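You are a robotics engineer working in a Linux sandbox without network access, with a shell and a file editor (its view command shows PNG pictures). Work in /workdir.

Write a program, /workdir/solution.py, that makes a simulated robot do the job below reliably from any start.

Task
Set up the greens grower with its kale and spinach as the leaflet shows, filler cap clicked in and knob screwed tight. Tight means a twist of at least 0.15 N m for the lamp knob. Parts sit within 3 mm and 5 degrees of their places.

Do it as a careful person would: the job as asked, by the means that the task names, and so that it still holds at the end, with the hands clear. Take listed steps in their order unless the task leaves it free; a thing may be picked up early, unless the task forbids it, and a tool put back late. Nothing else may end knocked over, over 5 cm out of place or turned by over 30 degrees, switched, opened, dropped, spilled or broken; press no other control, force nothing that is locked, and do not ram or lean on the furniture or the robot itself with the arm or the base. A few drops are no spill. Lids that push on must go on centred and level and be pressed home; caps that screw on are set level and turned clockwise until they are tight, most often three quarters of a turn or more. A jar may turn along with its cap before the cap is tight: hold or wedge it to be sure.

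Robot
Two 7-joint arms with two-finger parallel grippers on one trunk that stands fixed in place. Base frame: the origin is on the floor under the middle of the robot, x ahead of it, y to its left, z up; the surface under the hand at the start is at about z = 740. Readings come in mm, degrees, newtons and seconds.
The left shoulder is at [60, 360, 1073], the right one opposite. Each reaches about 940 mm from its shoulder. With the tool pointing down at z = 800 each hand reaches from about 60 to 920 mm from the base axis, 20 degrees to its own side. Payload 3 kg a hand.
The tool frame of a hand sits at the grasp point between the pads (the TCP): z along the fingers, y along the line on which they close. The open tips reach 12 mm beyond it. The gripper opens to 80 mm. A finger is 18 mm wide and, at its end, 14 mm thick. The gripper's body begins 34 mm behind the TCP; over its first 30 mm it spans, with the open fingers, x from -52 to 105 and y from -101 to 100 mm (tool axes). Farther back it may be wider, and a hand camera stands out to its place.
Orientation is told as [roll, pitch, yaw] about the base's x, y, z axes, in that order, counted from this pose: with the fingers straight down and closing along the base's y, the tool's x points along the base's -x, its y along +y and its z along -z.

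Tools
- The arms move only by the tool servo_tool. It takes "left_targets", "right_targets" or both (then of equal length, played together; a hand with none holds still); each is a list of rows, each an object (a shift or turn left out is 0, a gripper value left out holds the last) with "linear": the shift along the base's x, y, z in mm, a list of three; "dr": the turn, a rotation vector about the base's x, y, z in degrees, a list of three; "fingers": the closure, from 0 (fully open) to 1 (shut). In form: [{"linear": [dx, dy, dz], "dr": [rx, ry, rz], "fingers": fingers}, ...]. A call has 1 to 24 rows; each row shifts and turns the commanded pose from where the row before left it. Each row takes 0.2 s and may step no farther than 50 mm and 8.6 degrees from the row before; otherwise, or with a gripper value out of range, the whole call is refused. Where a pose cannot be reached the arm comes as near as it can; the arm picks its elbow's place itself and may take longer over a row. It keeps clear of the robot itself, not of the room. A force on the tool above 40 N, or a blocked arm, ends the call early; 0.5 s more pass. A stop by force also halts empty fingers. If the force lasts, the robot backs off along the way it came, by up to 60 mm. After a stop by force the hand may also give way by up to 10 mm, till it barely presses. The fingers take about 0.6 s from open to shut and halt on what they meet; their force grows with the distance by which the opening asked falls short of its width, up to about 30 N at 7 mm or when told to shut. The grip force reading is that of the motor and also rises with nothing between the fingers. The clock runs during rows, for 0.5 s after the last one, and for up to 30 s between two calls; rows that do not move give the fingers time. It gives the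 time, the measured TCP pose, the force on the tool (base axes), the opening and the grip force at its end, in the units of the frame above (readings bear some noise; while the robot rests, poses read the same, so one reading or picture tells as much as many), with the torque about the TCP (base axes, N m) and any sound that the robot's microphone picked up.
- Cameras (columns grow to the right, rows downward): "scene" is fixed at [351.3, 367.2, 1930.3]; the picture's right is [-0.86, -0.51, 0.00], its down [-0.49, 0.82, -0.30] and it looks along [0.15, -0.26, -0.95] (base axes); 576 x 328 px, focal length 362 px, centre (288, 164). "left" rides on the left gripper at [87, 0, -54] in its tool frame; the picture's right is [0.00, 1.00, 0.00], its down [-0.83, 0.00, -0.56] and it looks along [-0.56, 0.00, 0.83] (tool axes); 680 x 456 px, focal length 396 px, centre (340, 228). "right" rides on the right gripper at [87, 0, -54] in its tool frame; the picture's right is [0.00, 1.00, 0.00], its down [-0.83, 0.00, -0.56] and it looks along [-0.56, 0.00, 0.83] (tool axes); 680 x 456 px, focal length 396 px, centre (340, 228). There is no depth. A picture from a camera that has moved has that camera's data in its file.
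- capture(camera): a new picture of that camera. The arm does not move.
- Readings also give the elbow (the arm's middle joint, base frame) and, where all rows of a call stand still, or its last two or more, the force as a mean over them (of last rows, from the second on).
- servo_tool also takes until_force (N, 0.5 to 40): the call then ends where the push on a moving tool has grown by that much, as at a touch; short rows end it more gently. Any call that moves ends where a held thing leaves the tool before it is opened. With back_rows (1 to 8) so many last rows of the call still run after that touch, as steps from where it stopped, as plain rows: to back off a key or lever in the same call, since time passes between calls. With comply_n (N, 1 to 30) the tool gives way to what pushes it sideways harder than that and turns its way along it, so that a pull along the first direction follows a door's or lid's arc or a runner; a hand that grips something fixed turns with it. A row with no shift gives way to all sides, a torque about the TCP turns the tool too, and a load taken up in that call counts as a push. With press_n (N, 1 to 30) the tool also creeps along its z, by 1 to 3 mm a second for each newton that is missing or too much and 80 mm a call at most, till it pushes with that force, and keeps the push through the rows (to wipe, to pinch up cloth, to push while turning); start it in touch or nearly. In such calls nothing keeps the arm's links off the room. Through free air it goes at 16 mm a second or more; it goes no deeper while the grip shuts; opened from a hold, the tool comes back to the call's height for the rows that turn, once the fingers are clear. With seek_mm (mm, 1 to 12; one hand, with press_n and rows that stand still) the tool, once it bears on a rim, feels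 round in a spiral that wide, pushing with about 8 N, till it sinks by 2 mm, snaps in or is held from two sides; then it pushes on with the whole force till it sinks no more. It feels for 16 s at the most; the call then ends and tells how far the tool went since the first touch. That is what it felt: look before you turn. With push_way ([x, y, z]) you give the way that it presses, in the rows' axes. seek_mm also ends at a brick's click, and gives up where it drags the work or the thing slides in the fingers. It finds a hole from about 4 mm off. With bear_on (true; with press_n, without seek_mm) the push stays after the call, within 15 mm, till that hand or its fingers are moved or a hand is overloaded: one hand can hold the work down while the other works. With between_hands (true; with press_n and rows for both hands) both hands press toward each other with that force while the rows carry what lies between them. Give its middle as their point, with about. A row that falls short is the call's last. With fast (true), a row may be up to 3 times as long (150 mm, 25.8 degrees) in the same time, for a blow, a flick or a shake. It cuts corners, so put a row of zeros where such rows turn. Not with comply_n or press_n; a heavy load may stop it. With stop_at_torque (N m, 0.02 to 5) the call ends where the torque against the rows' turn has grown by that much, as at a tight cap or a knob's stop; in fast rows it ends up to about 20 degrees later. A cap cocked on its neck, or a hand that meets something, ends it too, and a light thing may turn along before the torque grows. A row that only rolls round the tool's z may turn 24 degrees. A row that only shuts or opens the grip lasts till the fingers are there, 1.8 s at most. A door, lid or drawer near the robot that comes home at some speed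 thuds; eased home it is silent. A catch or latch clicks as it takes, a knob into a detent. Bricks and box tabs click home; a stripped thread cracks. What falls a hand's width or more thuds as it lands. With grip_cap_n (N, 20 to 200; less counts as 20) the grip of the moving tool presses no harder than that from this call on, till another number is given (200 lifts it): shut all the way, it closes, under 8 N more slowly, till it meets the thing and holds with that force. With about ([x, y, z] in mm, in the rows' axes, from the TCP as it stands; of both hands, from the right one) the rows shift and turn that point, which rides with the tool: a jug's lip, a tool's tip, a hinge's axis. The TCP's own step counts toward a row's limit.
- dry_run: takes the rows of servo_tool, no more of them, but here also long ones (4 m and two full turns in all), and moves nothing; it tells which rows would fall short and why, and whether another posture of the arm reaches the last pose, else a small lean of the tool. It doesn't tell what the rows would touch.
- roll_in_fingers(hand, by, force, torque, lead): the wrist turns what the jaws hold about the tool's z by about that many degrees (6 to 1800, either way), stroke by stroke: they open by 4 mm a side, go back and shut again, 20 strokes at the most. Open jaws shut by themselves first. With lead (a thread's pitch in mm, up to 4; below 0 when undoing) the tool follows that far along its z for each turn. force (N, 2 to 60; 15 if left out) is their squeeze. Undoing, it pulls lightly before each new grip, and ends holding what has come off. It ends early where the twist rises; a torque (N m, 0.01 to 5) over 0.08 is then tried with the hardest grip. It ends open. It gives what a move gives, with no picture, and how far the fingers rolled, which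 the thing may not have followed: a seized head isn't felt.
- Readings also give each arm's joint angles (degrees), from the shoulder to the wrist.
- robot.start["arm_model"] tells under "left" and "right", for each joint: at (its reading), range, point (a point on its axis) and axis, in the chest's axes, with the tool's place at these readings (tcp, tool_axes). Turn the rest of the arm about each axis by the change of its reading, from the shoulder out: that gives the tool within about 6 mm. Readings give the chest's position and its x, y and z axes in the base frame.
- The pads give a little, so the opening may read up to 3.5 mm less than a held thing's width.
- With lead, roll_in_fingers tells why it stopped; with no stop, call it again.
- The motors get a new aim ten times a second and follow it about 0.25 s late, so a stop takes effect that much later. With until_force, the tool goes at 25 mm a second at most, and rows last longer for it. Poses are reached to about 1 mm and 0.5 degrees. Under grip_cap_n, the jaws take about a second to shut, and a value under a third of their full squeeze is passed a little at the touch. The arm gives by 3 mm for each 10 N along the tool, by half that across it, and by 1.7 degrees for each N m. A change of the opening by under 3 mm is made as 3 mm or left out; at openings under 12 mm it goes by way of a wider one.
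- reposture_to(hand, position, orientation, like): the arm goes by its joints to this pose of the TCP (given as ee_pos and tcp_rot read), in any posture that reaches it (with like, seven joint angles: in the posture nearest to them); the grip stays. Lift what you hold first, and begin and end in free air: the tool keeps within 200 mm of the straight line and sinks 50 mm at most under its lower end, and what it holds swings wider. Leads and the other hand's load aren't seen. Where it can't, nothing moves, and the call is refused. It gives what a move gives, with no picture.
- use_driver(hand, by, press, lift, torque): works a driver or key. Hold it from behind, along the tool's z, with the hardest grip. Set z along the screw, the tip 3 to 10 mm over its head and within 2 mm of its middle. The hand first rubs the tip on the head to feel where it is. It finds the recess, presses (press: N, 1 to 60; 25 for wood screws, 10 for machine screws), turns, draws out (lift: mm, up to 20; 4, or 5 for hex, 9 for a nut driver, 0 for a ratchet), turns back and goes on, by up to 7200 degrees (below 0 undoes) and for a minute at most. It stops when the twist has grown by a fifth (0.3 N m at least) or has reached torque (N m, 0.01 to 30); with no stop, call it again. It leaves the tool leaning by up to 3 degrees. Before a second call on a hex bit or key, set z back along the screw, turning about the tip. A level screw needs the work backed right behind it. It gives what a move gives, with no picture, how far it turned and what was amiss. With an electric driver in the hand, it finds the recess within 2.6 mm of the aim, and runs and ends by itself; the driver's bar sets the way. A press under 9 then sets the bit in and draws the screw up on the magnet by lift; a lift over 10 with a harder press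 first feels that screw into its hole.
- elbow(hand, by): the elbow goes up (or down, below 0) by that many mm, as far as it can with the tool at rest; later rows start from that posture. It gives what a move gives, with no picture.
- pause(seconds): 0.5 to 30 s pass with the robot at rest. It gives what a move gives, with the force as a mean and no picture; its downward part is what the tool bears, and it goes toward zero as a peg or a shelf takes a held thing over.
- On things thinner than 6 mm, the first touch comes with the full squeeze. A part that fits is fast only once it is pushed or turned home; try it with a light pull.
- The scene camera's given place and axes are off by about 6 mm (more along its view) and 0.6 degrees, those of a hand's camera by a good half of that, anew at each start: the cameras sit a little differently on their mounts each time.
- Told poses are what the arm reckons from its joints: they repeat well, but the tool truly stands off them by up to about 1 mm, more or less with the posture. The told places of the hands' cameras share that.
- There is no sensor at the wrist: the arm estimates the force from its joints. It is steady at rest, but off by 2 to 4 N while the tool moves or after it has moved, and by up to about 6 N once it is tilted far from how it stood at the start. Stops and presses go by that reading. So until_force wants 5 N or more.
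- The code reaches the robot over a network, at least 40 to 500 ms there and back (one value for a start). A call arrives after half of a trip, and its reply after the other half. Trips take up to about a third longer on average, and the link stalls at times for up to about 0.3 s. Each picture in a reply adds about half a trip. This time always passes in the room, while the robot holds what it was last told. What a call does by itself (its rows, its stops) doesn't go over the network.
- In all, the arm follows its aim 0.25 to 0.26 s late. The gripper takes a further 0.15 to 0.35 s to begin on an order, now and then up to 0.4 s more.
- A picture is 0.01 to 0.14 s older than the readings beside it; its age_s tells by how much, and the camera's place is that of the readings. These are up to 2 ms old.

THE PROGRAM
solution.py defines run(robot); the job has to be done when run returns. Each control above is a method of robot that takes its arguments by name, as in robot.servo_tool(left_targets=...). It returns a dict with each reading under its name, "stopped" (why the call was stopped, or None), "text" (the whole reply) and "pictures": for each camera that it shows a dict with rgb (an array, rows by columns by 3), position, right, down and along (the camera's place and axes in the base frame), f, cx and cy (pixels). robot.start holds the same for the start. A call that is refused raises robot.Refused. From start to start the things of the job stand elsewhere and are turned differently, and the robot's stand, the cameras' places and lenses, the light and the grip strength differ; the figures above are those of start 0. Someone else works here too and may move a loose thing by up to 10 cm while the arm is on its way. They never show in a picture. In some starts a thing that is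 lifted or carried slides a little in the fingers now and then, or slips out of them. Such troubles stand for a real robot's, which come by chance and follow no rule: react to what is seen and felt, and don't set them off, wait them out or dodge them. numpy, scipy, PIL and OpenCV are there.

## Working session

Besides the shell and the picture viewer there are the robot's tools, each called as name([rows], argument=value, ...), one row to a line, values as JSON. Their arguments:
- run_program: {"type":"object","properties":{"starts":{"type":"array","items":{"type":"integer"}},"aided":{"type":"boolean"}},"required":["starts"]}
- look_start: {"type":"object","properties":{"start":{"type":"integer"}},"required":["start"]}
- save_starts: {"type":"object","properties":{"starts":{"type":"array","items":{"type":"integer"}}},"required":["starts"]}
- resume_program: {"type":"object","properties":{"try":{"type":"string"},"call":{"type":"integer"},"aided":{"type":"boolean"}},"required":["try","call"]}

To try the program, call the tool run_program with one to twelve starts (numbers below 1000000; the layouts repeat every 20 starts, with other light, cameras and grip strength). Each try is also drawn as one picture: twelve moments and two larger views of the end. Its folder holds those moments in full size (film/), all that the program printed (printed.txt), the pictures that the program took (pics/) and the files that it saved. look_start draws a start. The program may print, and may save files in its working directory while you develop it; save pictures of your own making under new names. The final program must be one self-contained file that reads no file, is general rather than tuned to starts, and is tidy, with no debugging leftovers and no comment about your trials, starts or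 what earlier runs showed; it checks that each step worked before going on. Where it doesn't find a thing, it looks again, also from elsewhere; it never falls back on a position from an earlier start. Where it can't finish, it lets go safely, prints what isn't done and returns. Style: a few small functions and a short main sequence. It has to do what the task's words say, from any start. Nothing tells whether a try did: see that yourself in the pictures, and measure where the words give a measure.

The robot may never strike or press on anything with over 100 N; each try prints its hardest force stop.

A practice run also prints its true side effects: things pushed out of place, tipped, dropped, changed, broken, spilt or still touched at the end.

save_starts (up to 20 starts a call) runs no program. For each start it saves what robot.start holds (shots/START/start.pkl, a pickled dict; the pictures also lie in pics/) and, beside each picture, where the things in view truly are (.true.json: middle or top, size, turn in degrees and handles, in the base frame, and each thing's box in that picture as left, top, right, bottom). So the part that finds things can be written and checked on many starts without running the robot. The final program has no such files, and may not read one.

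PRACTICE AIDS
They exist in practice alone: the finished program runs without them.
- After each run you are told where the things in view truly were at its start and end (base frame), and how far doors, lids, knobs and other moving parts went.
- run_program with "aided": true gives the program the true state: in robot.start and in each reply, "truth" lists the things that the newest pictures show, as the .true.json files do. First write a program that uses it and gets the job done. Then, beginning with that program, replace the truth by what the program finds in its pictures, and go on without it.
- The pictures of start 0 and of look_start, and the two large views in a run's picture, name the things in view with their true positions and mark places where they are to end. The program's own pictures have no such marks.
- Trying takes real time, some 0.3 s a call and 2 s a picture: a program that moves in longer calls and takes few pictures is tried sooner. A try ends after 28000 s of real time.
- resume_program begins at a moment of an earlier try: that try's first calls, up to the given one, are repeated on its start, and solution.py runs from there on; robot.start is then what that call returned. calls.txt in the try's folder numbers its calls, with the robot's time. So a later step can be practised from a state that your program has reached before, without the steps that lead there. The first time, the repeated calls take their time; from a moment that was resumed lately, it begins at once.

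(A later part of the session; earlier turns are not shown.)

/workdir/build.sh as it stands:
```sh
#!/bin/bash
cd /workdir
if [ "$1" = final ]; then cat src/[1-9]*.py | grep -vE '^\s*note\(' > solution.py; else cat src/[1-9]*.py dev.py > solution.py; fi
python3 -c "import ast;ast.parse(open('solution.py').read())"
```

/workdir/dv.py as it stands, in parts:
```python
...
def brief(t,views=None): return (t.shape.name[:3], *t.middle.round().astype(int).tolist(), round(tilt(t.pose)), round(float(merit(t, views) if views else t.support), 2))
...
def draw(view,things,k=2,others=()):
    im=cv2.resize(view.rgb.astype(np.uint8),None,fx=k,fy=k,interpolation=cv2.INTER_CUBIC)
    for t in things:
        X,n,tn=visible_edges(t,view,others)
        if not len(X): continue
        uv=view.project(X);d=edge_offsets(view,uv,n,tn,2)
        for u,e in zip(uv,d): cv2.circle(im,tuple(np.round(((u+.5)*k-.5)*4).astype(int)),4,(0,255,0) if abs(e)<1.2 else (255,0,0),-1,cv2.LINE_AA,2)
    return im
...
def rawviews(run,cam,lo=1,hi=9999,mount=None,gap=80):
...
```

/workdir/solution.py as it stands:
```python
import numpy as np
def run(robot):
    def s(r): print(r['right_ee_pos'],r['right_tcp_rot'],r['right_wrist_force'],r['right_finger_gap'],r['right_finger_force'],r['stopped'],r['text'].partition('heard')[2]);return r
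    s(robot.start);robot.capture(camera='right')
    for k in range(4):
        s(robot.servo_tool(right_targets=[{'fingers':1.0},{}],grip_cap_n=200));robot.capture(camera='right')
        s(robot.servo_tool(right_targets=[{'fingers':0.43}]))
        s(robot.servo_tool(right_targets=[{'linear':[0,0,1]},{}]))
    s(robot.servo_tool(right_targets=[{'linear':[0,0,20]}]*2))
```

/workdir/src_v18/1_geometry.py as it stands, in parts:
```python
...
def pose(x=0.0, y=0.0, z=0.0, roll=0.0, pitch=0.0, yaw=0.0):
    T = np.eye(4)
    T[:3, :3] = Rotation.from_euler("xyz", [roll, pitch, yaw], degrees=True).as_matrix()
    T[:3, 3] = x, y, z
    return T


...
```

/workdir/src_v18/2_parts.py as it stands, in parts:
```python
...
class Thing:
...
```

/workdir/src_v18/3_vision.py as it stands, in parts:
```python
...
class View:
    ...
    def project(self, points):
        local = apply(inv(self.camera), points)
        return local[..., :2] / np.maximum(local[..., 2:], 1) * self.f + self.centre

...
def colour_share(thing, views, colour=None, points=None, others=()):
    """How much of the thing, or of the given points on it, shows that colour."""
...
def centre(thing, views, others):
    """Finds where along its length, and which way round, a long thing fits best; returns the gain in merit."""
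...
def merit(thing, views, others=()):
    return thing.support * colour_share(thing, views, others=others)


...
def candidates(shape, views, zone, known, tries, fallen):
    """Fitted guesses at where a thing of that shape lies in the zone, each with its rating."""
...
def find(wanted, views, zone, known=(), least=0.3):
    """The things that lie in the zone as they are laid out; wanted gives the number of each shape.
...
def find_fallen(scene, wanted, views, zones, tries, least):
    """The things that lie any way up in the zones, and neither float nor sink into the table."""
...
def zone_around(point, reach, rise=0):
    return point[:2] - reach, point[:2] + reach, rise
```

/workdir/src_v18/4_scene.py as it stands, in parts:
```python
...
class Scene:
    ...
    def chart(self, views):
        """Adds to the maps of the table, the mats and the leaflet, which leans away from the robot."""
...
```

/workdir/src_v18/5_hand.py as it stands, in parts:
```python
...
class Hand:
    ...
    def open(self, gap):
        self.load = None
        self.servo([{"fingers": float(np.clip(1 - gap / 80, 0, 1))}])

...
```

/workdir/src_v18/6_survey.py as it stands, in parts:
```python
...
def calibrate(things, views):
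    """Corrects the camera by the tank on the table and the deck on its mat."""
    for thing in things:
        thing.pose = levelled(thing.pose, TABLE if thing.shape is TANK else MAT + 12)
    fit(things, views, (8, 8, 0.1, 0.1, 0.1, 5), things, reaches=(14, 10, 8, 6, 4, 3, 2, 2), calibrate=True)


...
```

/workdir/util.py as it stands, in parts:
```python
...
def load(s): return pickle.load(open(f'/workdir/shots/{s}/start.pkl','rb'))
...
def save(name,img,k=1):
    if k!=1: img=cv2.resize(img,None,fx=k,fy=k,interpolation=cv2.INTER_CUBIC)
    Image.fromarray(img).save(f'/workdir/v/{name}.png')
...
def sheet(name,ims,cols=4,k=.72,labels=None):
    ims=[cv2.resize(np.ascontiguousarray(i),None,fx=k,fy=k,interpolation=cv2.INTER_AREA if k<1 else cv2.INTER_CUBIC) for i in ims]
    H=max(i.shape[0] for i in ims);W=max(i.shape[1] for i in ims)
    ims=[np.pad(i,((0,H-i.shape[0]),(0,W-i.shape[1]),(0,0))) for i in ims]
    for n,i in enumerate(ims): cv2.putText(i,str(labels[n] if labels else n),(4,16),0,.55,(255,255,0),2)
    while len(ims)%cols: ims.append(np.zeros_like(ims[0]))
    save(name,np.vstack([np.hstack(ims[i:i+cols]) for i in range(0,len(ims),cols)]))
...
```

resume_program(try="051_start149", call=147)

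```text
start 149: the program ran to its end; ended at 325 s after 18 calls; force stops 0; side effects: none; picture: runs/052_start149/film.png
truly, at the start (base frame, mm): grower tank middle [592.0, 73.0, 775.0], turned 6.0 degrees; water pump middle [713.0, -132.0, 771.0], turned -90.0 degrees; planting deck middle [680.0, 330.0, 765.0], turned -89.0 degrees; net basket middle [493.0, -132.0, 774.0], turned -90.0 degrees; kale plug middle [567.0, -276.0, 773.0], turned -90.0 degrees; clear dome middle [641.0, -132.0, 767.0], turned -90.0 degrees; net basket middle [493.0, -204.0, 774.0], turned -90.0 degrees; kale plug middle [572.0, -174.0, 773.0], turned 134.0 degrees; clear dome middle [641.0, -204.0, 767.0], turned -90.0 degrees; net basket middle [493.0, -276.0, 774.0], turned -90.0 degrees; spinach plug middle [588.0, -324.0, 773.0], turned -104.0 degrees; clear dome middle [641.0, -276.0, 767.0], turned -90.0 degrees; net basket middle [394.0, -144.0, 766.0], turned -57.0 degrees; spinach plug middle [548.0, -234.0, 773.0], turned -116.0 degrees; clear dome middle [641.0, -348.0, 767.0], turned -90.0 degrees; water gauge middle [713.0, -348.0, 784.0], turned -90.0 degrees
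truly, at the end (base frame, mm): grower tank middle [592.0, 73.0, 775.0], turned 6.0 degrees; planting deck middle [594.0, 55.0, 820.0], turned 6.0 degrees; net basket middle [503.0, 63.0, 801.0], turned -75.0 degrees; kale plug middle [567.0, -276.0, 773.0], turned -90.0 degrees; clear dome middle [641.0, -132.0, 767.0], turned -90.0 degrees; kale plug middle [572.0, -174.0, 773.0], turned 134.0 degrees; clear dome middle [641.0, -204.0, 767.0], turned -90.0 degrees; net basket middle [426.0, -141.0, 758.0], turned -89.0 degrees; spinach plug middle [548.0, -234.0, 773.0], turned -116.0 degrees; lamp post middle [467.0, 327.0, 763.0], turned 14.0 degrees; lamp hood middle [550.0, 327.0, 760.0], turned -89.0 degrees; slate blue board middle [605.0, -240.0, 754.0], turned -90.0 degrees; slate blue board middle [595.0, 328.0, 749.0], turned -89.0 degrees
[389.4, -137.8, 795.2] [-21.1, 12.2, 71.5] [-1.4, 0.5, 0.2] 44.8 0.1 None 
[389.4, -138.1, 795.4] [-21.1, 12.1, 71.5] [-1.5, 0.9, 0.2] 38.1 26.9 None 
[389.4, -138.0, 795.4] [-21.1, 12.1, 71.5] [-1.4, 0.9, 0.2] 45.1 0.0 None 
[389.2, -138.1, 796.5] [-21.1, 12.1, 71.5] [-1.7, 0.7, 0.3] 45.1 0.1 None 
[389.0, -137.9, 796.2] [-21.2, 12.1, 71.5] [-3.2, 0.7, 0.5] 13.6 27.0 None 
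[389.0, -137.8, 796.2] [-21.2, 12.0, 71.5] [-3.2, 0.7, 0.4] 45.8 0.0 None 
[389.3, -137.8, 797.4] [-21.2, 12.0, 71.5] [-2.6, 0.6, 0.4] 45.8 0.1 None 
[389.3, -137.3, 798.6] [-21.4, 12.0, 71.5] [-3.5, 0.7, 5.1] 14.0 27.6 None 
[389.2, -137.4, 798.6] [-21.2, 12.1, 71.5] [-3.9, -0.1, 1.3] 45.8 0.0 None 
[389.2, -137.4, 798.6] [-21.2, 12.1, 71.5] [-3.9, -0.1, 1.3] 45.8 0.0 None 
[389.2, -137.9, 798.6] [-21.2, 12.1, 71.6] [-2.8, -0.2, 0.6] 14.0 26.9 None 
[389.2, -137.9, 798.7] [-21.2, 12.1, 71.6] [-2.8, -0.2, 0.6] 45.8 0.1 None 
[389.2, -137.9, 798.6] [-21.2, 12.1, 71.6] [-2.8, -0.2, 0.6] 45.8 0.0 None 
[389.1, -137.9, 838.8] [-21.1, 12.1, 71.6] [-2.5, -1.0, 2.2] 45.8 0.1 None
```

```bash
cd /workdir; ./build.sh final; cat dv.py; python3 - <<'E'
from PIL import Image,ImageDraw
d='runs/051_start149/pics/'
ns=['026','029','032','034','037','039','042','044','047','049','052','170','184','186','189','193']
W=Image.new('RGB',(450*4,302*4))
for i,n in enumerate(ns):
    t=Image.open(d+n+'_right.png').convert('RGB').resize((450,302));ImageDraw.Draw(t).text((4,2),n,fill=(255,255,0));W.paste(t,(450*(i%4),302*(i//4)))
W.save('v/a.png')
E
```

```text
import glob as _g,time
note=print
for _f in sorted(_g.glob('/workdir/src/[1-9]*.py')): exec(compile(open(_f).read(),_f,'exec'))
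from util import *
def brief(t,views=None): return (t.shape.name[:3], *t.middle.round().astype(int).tolist(), round(tilt(t.pose)), round(float(merit(t, views) if views else t.support), 2))
DOWN=np.diag([-1.,1,-1,1])
def mkviews(s,cam,P=None,run=None,gap=80):
    run=run or rundir(s,6 if s<32 else 7)
    try: st=pickle.load(open(f'/workdir/runs/{run}/start.pkl','rb'))
    except: st=load(s)
    mount=np.zeros(6);woods=[]
    T=pose(*st[cam+'_ee_pos'],*st[cam+'_tcp_rot'])@DOWN
    rel=inv(View(st['pictures'][cam],mount,[],T,80).told)@T
    out=[]
    for p in P or survey(s,cam):
        out.append(View(p,mount,woods,camera_pose(p)@rel,gap))
    return out
NAMES={'grower tank':TANK,'water pump':PUMP,'planting deck':DECK,'net basket':BASKET,'kale plug':PLUG,'spinach plug':PLUG,'clear dome':DOME,'water gauge':GAUGE,'lamp hood':LAMP,'filler cap':CAP}
def draw(view,things,k=2,others=()):
    im=cv2.resize(view.rgb.astype(np.uint8),None,fx=k,fy=k,interpolation=cv2.INTER_CUBIC)
    for t in things:
        X,n,tn=visible_edges(t,view,others)
        if not len(X): continue
        uv=view.project(X);d=edge_offsets(view,uv,n,tn,2)
        for u,e in zip(uv,d): cv2.circle(im,tuple(np.round(((u+.5)*k-.5)*4).astype(int)),4,(0,255,0) if abs(e)<1.2 else (255,0,0),-1,cv2.LINE_AA,2)
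    return im
SHAPES={s.name:s for s in (TANK,DECK,LAMP,POST,PUMP,BASKET,PLUG,DOME,GAUGE,CAP,KNOB)}
def recs(run):
    run=glob.glob(f'/workdir/runs/{run}*')[0] if not run.startswith('/') else run
    R={r['n']:r for r in pickle.load(open(run+'/views.pkl','rb'))}
    files=[f for f in sorted(glob.glob(run+'/pics/*.png'),key=lambda f:int(os.path.basename(f).split('_')[0])) if not os.path.basename(f).startswith('000_') and 'scene' not in f]
    for r,f in zip(list(R.values())[::-1],files[::-1]): r['file']=f
    return R
_WOODS={}
def view_of(r,mount=None):
    p=dict(r['pic']);p['rgb']=np.array(Image.open(r['file']).convert('RGB'))
    v=View(p,r['mount'].copy() if mount is None else mount,_WOODS.setdefault((os.path.dirname(r['file']),r['side']),[]),r['tool'],r['gap']);v.n=r['n'];return v
def show(run,ns,k=1.5,cols=2,which='after',crop=None,name='a'):
    R=recs(run);ims=[]
    for n in ns:
        r=R[n];v=view_of(r)
        im=cv2.resize(v.rgb.astype(np.uint8),None,fx=k,fy=k,interpolation=cv2.INTER_CUBIC)
        for f in r['fits']:
            t=Thing(SHAPES[f['name']],f[which]);X,nn,tn=visible_edges(t,v,[Thing(SHAPES[a],b) for a,b in f['others']])
            if not len(X): continue
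            uv=v.project(X);d=edge_offsets(v,uv,nn,tn,2)
            for u,e in zip(uv,d): cv2.circle(im,tuple(np.round(((u+.5)*k-.5)*4).astype(int)),4,(0,255,0) if abs(e)<1.2 else (255,0,0),-1,cv2.LINE_AA,2)
        if crop: im=im[int(crop[1]*k):int(crop[3]*k),int(crop[0]*k):int(crop[2]*k)]
        ims.append(im)
    sheet(name,ims,cols,1,ns)
def measure(make,p0,poses,viewsets,doubt,pdoubt=1.,others=None,reaches=(5,3,2,2),W=30):
    """Fits shape parameters; poses[i] is seen in viewsets[i]."""
    p=np.array(p0,float);poses=[T.copy() for T in poses];n=len(poses);m=len(p)
    dd=np.r_[np.tile(doubt,n),np.broadcast_to(pdoubt,m)].astype(float);drift=np.zeros(len(dd))
    for reach in reaches:
        sh=make(*p);alt=[make(*(p+.05*np.eye(m)[j])) for j in range(m)];O=[];S=[]
        for i,(T,V) in enumerate(zip(poses,viewsets)):
            for v in V:
                oth=others[i] if others else ()
                t=Thing(sh,T);off,bt,bc=edge_equations(t,v,oth,reach)
                if not len(off): continue
                X,N,_=visible_edges(t,v,oth);uv=v.project(X);rows=np.zeros((len(off),len(dd)));rows[:,6*i:6*i+6]=bt
                for j,a in enumerate(alt):
                    X2,N2,_=visible_edges(Thing(a,T),v,oth)
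                    if not len(X2): continue
                    u2=v.project(X2);k=(length(uv[:,None]-u2[None])+20*length(N[:,None]-N2[None])).argmin(1)
                    g=((u2[k]-uv)*N).sum(1)/.05;g[(length(u2[k]-uv)>2)|(abs(g)>12)]=0;rows[:,6*n+j]=g
                O.append(off);S.append(rows)
        O=np.concatenate(O);S=np.vstack(S);good=~np.isnan(O);O=O[good];S=S[good];step=np.zeros(len(dd))
        for _ in range(6):
            Wt=.2*S.T/(1+((O-S@step)/(reach/3))**2);step=np.linalg.solve(Wt@S+np.diag(dd**-2),Wt@O-drift/dd**2)
        drift+=step;p+=step[6*n:]
        for i in range(n):
            c=Thing(sh,poses[i]).middle;poses[i]=shifted(motion(step[6*i:6*i+6])@shifted(poses[i],-c),c)
    print('params',p.round(2),'med res %.2f'%np.median(abs(O-S@step)),len(O));return p,poses
def state(run,k):
    import zlib
    d=pickle.loads(zlib.decompress(open(glob.glob(f'/workdir/runs/{run}*')[0]+'/state%02d.z'%k,'rb').read()));sc=Scene();sc.__dict__.update(d['maps'])
    sc.loose,sc.grower=([Thing(SHAPES[x[0]],*x[1:3],0,x[3]) for x in d[q]] for q in('loose','grower'));H=[]
    for side in('left','right'):
        h=Hand.__new__(Hand);h.__dict__.update(d['hands'][side]);h.scene=sc;h.load=None;h.__dict__.setdefault('shunned',[]);h.__dict__.setdefault('rigs',[]);h.__dict__.setdefault('woods',[]);h.pose=h.read_pose();H.append(h)
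    H[0].other,H[1].other=H[1],H[0]
    return sc,*H
def rawviews(run,cam,lo=1,hi=9999,mount=None,gap=80):
    run=os.path.basename(glob.glob(f'/workdir/runs/{run}*')[0]);st=load(0);mount=np.zeros(6) if mount is None else mount;woods=[]
    rel=inv(camera_pose(st['pictures'][cam]))@pose(*st[cam+'_ee_pos'],*st[cam+'_tcp_rot'])@DOWN;out=[]
    for f in sorted(glob.glob(f'/workdir/runs/{run}/pics/*_{cam}.png')):
        n=int(os.path.basename(f).split('_')[0])
        if lo<=n<=hi:
            p=json.load(open(f[:-4]+'.json'));p['rgb']=np.array(Image.open(f).convert('RGB'));v=View(p,mount,woods,camera_pose(p)@rel,gap);v.n=n;out.append(v)
    return out
```

View /workdir/v/a.png

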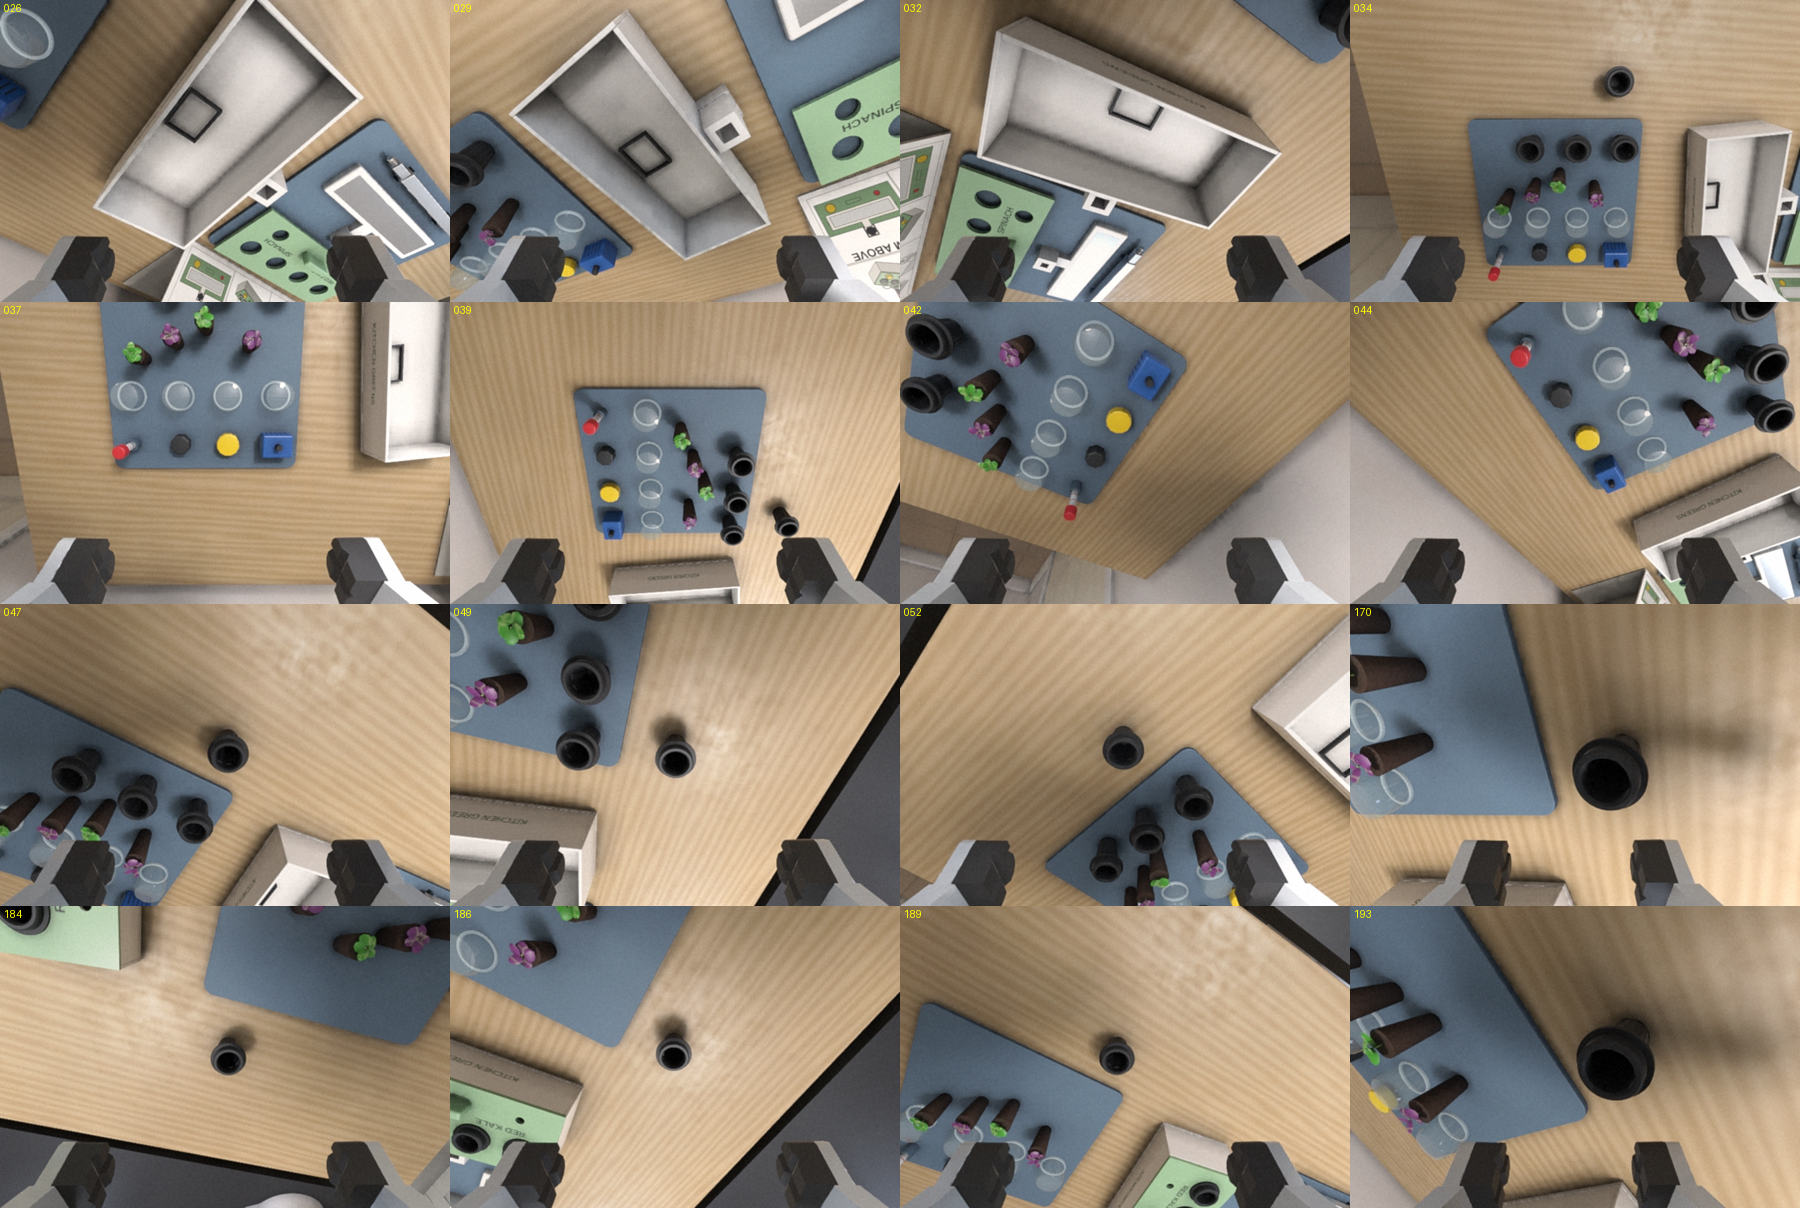

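```bash
cd /workdir; cat > r1.py <<'E'
from dv import *
V=rawviews('051_start149','right',1,52)
tank=Thing(TANK,pose(592,73,740,yaw=6))
calibrate([tank],V[:8]);print(V[0].mount.round(2),tank.pose[:3,3].round(1),tank.support)
sc=Scene();sc.grower=[tank];sc.chart(V[:8])
known=[Thing(BASKET,pose(493,y,748)) for y in (-132,-204,-276)];sc.loose=known
views=V[8:]
print([v.n for v in views])
zone=zone_around(np.array([394,-144,766.]),20+BASKET.size/2,0)
for r,t in sorted(candidates(BASKET,views,zone,sc.things,(3,20),True),key=lambda p:-p[0])[:14]:
    print(round(r,2),brief(t),round(t.bottom,1),round(colour_share(t,views),2))
f=find_fallen(sc,{BASKET:1},views,[zone],(3,20),.36);print([brief(t) for t in f])
tr=Thing(BASKET,pose(394,-144,740));fit([tr],views,(3,3,.5,.05,.05,3),sc.things,reaches=(6,4,3,2));print('true',brief(tr),merit(tr,views),tr.bottom)
ims=[draw(v,[t],3)[int(c[1]*3)-150:int(c[1]*3)+150,int(c[0]*3)-150:int(c[0]*3)+150] for t in (f[0],tr) for v in views for c in [v.project(tr.middle)]]
sheet('a',ims,3,1)
E
python3 r1.py
```

```text
[ 0.52 -3.79  5.38 -1.33  0.26 -0.65] [593.6  73.1 740. ] 0.34791666666666665
[47, 49, 52]
0.65 ('bas', 392, -145, 770, 10, 0.85) 742.5 0.81
0.53 ('bas', 400, -144, 771, 23, 0.65) 742.2 0.87
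0.52 ('bas', 400, -145, 771, 25, 0.6) 742.5 0.87
0.51 ('bas', 396, -138, 771, 25, 0.62) 742.3 0.81
0.5 ('bas', 396, -139, 770, 18, 0.64) 742.0 0.84
0.48 ('bas', 397, -146, 775, 145, 0.55) 743.1 0.88
0.46 ('bas', 399, -150, 769, 50, 0.53) 743.5 0.86
0.45 ('bas', 397, -146, 774, 144, 0.56) 742.9 0.88
0.45 ('bas', 389, -145, 772, 25, 0.59) 742.9 0.76
0.43 ('bas', 402, -146, 768, 130, 0.56) 737.9 0.84
0.43 ('bas', 398, -150, 770, 47, 0.54) 743.7 0.87
0.4 ('bas', 397, -144, 762, 100, 0.55) 737.5 0.79
0.37 ('bas', 398, -145, 759, 90, 0.47) 736.9 0.78
0.36 ('bas', 396, -146, 783, 149, 0.5) 751.4 0.81
[('bas', 392, -144, 770, 9, 0.85)]
true ('bas', 396, -144, 766, 0, 0.49) 0.4277549515932034 740.232681416081
```

View /workdir/v/a.png

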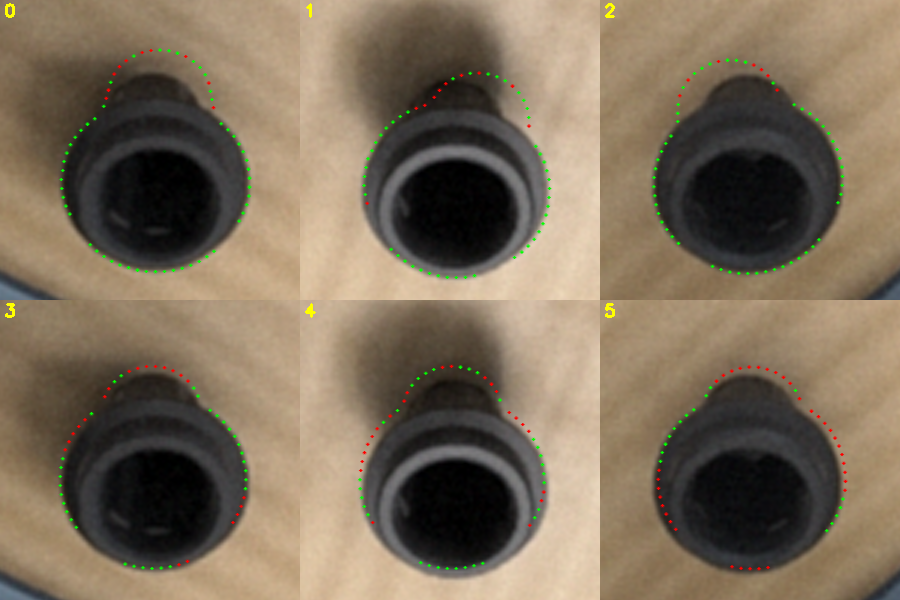

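```bash
cd /workdir; cat > r1.py <<'E'
from dv import *
L=rawviews('051_start149','left',1,22)
for _ in range(2):
    found=find({TANK:1,DECK:1},L[:5],ZONE['left']);calibrate(found,L[:5])
tank,deck=sorted(found,key=lambda t:t.shape is DECK);centre(tank,L,[deck]);calibrate(found,L);print(L[0].mount.round(2),tank.pose[:3,3].round(1),tank.support)
V=rawviews('051_start149','right',1,52)
calibrate([tank],V[:8]);print(V[0].mount.round(2),tank.pose[:3,3].round(1),tank.support)
sc=Scene();sc.grower=[tank];sc.chart(V[:8])
known=[Thing(BASKET,pose(493,y,748)) for y in (-132,-204,-276)];sc.loose=known
for t in known:
    fit([t],V[:8],(3,3,3,.05,.05,3),known);print(brief(t),t.bottom)
views=V[8:]
print([v.n for v in views])
zone=zone_around(np.array([394,-144,766.]),20+BASKET.size/2,0)
for r,t in sorted(candidates(BASKET,views,zone,sc.things,(3,20),True),key=lambda p:-p[0])[:8]:
    print(round(r,2),brief(t),round(t.bottom,1),round(colour_share(t,views),2))
f=find_fallen(sc,{BASKET:1},views,[zone],(3,20),.36);print([brief(t) for t in f])
tr=Thing(BASKET,pose(394,-144,740));fit([tr],views,(3,3,.5,.05,.05,3),sc.things,reaches=(6,4,3,2));print('true',brief(tr),merit(tr,views),tr.bottom)
ims=[draw(v,[t],3)[int(c[1]*3)-150:int(c[1]*3)+150,int(c[0]*3)-150:int(c[0]*3)+150] for t in (f[0],tr) for v in views for c in [v.project(tr.middle)]]
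sheet('a',ims,3,1)
sheet('b',[draw(v,[tank],1) for v in V[:4]],2,1)
E
python3 r1.py
```

```text
[ 2.44  1.94 -0.23  0.22  0.   -0.24] [593.5  55.5 740. ] 0.9699439633214467
[ 1.29 -0.54  6.55 -0.23  0.15  0.07] [595.   56.1 740. ] 0.9758787043418332
('bas', 494, -131, 774, 0, 0.93) 748.2174823660586
('bas', 494, -203, 774, 0, 0.86) 747.6993135826751
('bas', 494, -275, 774, 0, 0.91) 747.8665801301247
[47, 49, 52]
0.7 ('bas', 392, -144, 766, 8, 0.89) 738.5 0.83
0.55 ('bas', 398, -148, 767, 25, 0.63) 738.3 0.87
0.55 ('bas', 398, -150, 768, 33, 0.66) 739.9 0.89
0.55 ('bas', 397, -138, 767, 25, 0.65) 738.3 0.85
0.54 ('bas', 395, -151, 769, 35, 0.66) 740.6 0.88
0.53 ('bas', 397, -139, 766, 21, 0.66) 737.9 0.85
0.49 ('bas', 389, -145, 768, 25, 0.63) 738.9 0.77
0.47 ('bas', 395, -146, 771, 145, 0.54) 740.0 0.87
[('bas', 392, -144, 766, 8, 0.87)]
true ('bas', 395, -144, 766, 0, 1.0) 0.8696662187576294 740.0752044804236
```

View /workdir/v/b.png

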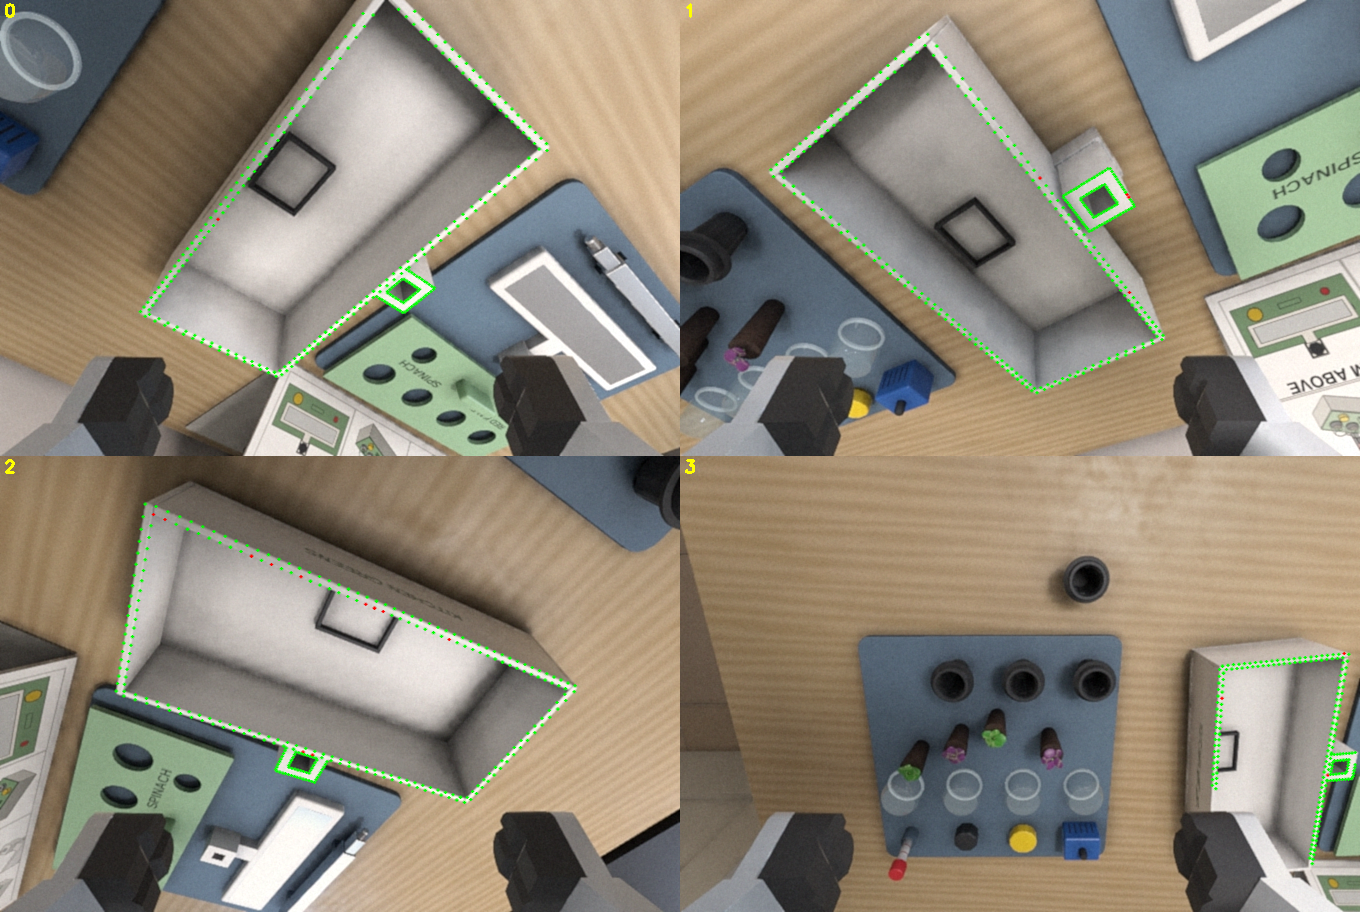

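```bash
cd /workdir; python3 - <<'E'
import glob,os,json,numpy as np
from PIL import Image,ImageDraw
rows=[]
for run in ('046_start144','051_start152','051_start151'):
    fs=sorted(glob.glob(f'runs/{run}/pics/*_right.png'),key=lambda f:int(os.path.basename(f).split('_')[0]))
    ns=[int(os.path.basename(f).split('_')[0]) for f in fs]
    print(run,ns[:60])
    for f,n in zip(fs,ns):
        if 90<n<230:
            j=json.load(open(f[:-4]+'.json'));print('  ',n,j['position'],j['right'][2],j['along'][2])
E
```

```text
046_start144 [0, 26, 29, 32, 34, 37, 39, 42, 44, 49, 57, 59, 65, 79, 113, 123, 125, 127, 129, 132, 135, 137, 139, 144, 151, 153, 159, 164, 172, 174, 179, 184, 192, 194, 200, 205, 212, 215, 220, 225, 233, 235, 240, 245, 253, 255, 260, 266, 273, 275, 280, 286, 293, 295, 300, 306, 313, 315, 320, 326]
   113 [464.6, -235.2, 918.9] -0.0008 -0.8276
   123 [434.8, -49.7, 1068.5] -0.0026 -0.8264
   125 [623.7, -128.9, 1068.1] 0.0012 -0.8262
   127 [399.9, -242.0, 1075.0] 0.0023 -0.8966
   129 [544.0, -351.8, 1075.1] -0.0027 -0.8955
   132 [470.1, -74.0, 1075.2] 0.0025 -0.8968
   135 [432.3, -261.0, 1034.4] -0.004 -0.8974
   137 [492.3, -118.4, 1034.5] 0.0009 -0.8975
   139 [555.6, -355.9, 1034.4] -0.002 -0.8971
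   144 [459.1, -313.1, 918.7] 0.0009 -0.826
   151 [441.2, -4.6, 1007.9] -0.0054 -0.8251
   153 [441.8, -4.1, 949.3] 0.0049 -0.8282
   159 [441.4, -4.0, 935.9] 0.0043 -0.8282
   164 [470.1, -174.6, 918.6] 0.0034 -0.8271
   172 [481.1, 10.1, 1007.8] 0.0012 -0.8259
   174 [481.4, 9.4, 947.6] 0.0091 -0.8289
   179 [480.8, 9.1, 935.9] 0.0089 -0.8287
   184 [469.8, -225.7, 918.1] 0.002 -0.8269
   192 [539.8, 1.1, 1008.7] 0.0041 -0.8288
   194 [540.3, 1.3, 948.9] 0.0043 -0.8285
   200 [540.1, 0.8, 936.0] 0.004 -0.8288
   205 [423.6, -374.5, 919.0] 0.0039 -0.8272
   212 [600.5, -6.9, 1008.4] 0.0009 -0.8281
   215 [600.4, -7.2, 948.1] 0.0 -0.828
   220 [600.2, -7.7, 936.4] 0.0088 -0.8295
   225 [559.5, -167.8, 910.7] 0.0007 -0.8265
051_start152 [0, 46, 48, 51, 53, 55, 58, 60, 63, 68, 76, 78, 84, 118, 126, 128, 134, 139, 147, 149, 155, 160, 170, 172, 174, 176, 179, 182, 184, 186, 190, 198, 200, 205, 211, 218, 220, 226, 231, 238, 240, 246, 251, 258, 260, 266, 271, 278, 281, 286, 291, 316, 318, 322, 330, 332, 337, 342, 350, 352]
   118 [419.9, -146.3, 919.1] 0.0004 -0.8273
   126 [458.4, 192.9, 1007.5] -0.0046 -0.8267
   128 [459.2, 193.7, 948.0] -0.0046 -0.8284
   134 [459.8, 193.4, 936.0] -0.0038 -0.8318
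   139 [420.3, -76.3, 918.3] 0.0005 -0.8282
   147 [460.2, 133.4, 1007.7] -0.0019 -0.8255
   149 [460.4, 133.8, 948.1] -0.0022 -0.8272
   155 [459.3, 132.8, 936.0] -0.002 -0.8278
   160 [415.0, -208.5, 918.5] 0.0023 -0.8264
   170 [379.9, 50.7, 1068.9] 0.0024 -0.8273
   172 [582.2, 23.4, 1068.2] 0.0017 -0.8269
   174 [364.8, -250.7, 1075.2] -0.0007 -0.8963
   176 [389.7, -71.4, 1075.4] 0.0013 -0.8975
   179 [533.4, -320.7, 1075.3] 0.0013 -0.8975
   182 [398.3, -172.4, 1034.8] -0.0011 -0.8959
   184 [418.4, -19.4, 1034.6] 0.0042 -0.8963
   186 [541.2, -232.7, 1034.5] -0.0022 -0.896
   190 [432.0, -150.3, 918.8] -0.0005 -0.8273
   198 [460.3, 73.9, 1007.5] -0.0008 -0.8272
   200 [460.6, 73.5, 948.4] -0.0015 -0.8268
   205 [460.0, 72.4, 935.4] -0.0014 -0.8269
   211 [386.7, -278.1, 919.0] 0.0009 -0.8282
   218 [460.6, 14.0, 1008.0] -0.0031 -0.8279
   220 [461.3, 13.7, 948.3] -0.0039 -0.8272
   226 [461.0, 13.6, 936.4] -0.0027 -0.8329
051_start151 [0, 46, 48, 51, 53, 56, 58, 61, 63, 68, 76, 78, 84, 94, 128, 136, 138, 143, 149, 157, 159, 164, 170, 177, 179, 185, 190, 194, 197, 199, 201, 203, 206, 208, 210, 214, 222, 224, 229, 235, 242, 244, 249, 255, 262, 264, 270, 275, 282, 284, 290, 295, 302, 304, 310, 315, 322, 324, 330, 335]
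   94 [621.4, 227.5, 906.4] 0.0057 -0.9355
   128 [510.8, -203.4, 919.9] -0.0006 -0.8282
   136 [575.3, 19.9, 1009.2] -0.0032 -0.8268
   138 [574.2, 18.9, 949.4] -0.0029 -0.8291
   143 [574.6, 18.8, 936.3] 0.0062 -0.8292
   149 [516.5, -145.0, 919.3] -0.0002 -0.8268
   157 [506.9, 75.7, 1008.3] 0.0005 -0.8269
   159 [507.2, 75.7, 948.1] 0.0005 -0.8269
   164 [507.8, 75.7, 936.2] 0.0082 -0.8291
   170 [515.0, -71.8, 918.6] 0.0011 -0.8255
   177 [448.5, 138.4, 1007.7] -0.0015 -0.8264
   179 [447.9, 137.1, 948.0] 0.0074 -0.828
   185 [447.1, 137.1, 935.8] 0.0074 -0.828
   190 [424.9, -51.0, 930.9] -0.0039 -0.9825
   194 [450.8, 28.2, 1068.8] -0.0006 -0.8275
   197 [423.7, 230.5, 1068.3] -0.0029 -0.8248
   199 [314.1, -132.9, 1075.4] -0.0016 -0.896
   201 [291.4, 47.2, 1074.9] -0.0015 -0.8966
   203 [494.8, -156.5, 1075.6] -0.0006 -0.8969
   206 [329.0, -132.5, 1027.5] 0.0028 -0.896
   208 [309.5, 20.3, 1027.8] 0.0004 -0.8978
   210 [482.5, -152.6, 1027.9] -0.0033 -0.8976
   214 [338.9, -83.9, 904.1] 0.1233 -0.7758
   222 [478.8, 94.6, 1007.8] 0.0025 -0.8249
   224 [478.0, 95.1, 948.4] 0.0072 -0.8277
   229 [477.9, 94.8, 938.0] 0.0073 -0.8276
```

```bash
cd /workdir; grep -c " inspect " runs/0[234]*/log.txt | grep -v ":0" | tr '\n' ' '; echo; grep -h " inspect " runs/0[34]*/log.txt | grep -v "\[\]" | awk '{print $3}' | sort | uniq -c; nproc; grep -h " inspect " runs/0[234]*/log.txt | grep "bas" | cut -c1-120 | head -50
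```

```text
runs/021_start88/log.txt:4 runs/022_start108/log.txt:6 runs/022_start71/log.txt:3 runs/022_start72/log.txt:2 runs/022_start73/log.txt:1 runs/022_start74/log.txt:1 runs/022_start75/log.txt:2 runs/022_start76/log.txt:3 runs/022_start77/log.txt:6 runs/023_start72/log.txt:1 runs/026_start77/log.txt:1 runs/027_start81/log.txt:2 runs/027_start83/log.txt:4 runs/027_start84/log.txt:1 runs/027_start85/log.txt:1 runs/032_start111/log.txt:2 runs/033_start111/log.txt:39 runs/034_start111/log.txt:3 runs/035_start121/log.txt:2 runs/035_start123/log.txt:11 runs/035_start131/log.txt:2 runs/036_start123/log.txt:2 runs/037_start126/log.txt:2 runs/037_start127/log.txt:3 runs/037_start128/log.txt:2 runs/037_start129/log.txt:1 runs/038_start128/log.txt:11 runs/038_start130/log.txt:2 runs/038_start132/log.txt:1 runs/038_start133/log.txt:1 runs/038_start134/log.txt:2 runs/038_start135/log.txt:2 runs/039_start128/log.txt:2 runs/040_start136/log.txt:1 runs/040_start137/log.txt:2 runs/040_start138/log.txt:2 runs/040_start143/log.txt:2 runs/040_start146/log.txt:1 runs/040_start148/log.txt:2 runs/041_start146/log.txt:58 runs/044_start146/log.txt:2 runs/045_start146/log.txt:1 
      7 ('bas',
     34 ('dom',
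      4 ('fil',
     11 ('gau',
      1 ('kno',
      1 ('lam',
     16 ('plu',
      3 ('pos',
     13 ('pum',
2
338 inspect ('bas', 420, -43, 767, 23, 0.71) [('bas', 421, -40, 767, 10, 0.74)]
164 inspect ('bas', 378, -97, 773, 25, 0.78) [('bas', 375, -90, 766, 0, 0.94)]
318 inspect ('bas', 421, -43, 768, 25, 0.63) [('bas', 419, -38, 766, 0, 0.88)]
351 inspect ('bas', 497, -393, 766, 79, 0.77) [('bas', 497, -393, 766, 78, 0.74)]
317 inspect ('bas', 503, -202, 774, 0, 0.98) [('bas', 503, -202, 774, 0, 0.86)]
410 inspect ('bas', 354, -220, 767, 12, 0.94) [('bas', 355, -218, 766, 13, 0.69)]
295 inspect ('bas', 604, 87, 827, 56, 0.83) [('bas', 603, 83, 824, 25, 0.49)]
351 inspect ('bas', 604, 87, 827, 58, 0.84) [('bas', 604, 87, 827, 56, 0.87)]
318 inspect ('bas', 620, -96, 774, 0, 0.79) [('bas', 620, -96, 774, 0, 0.87)]
```

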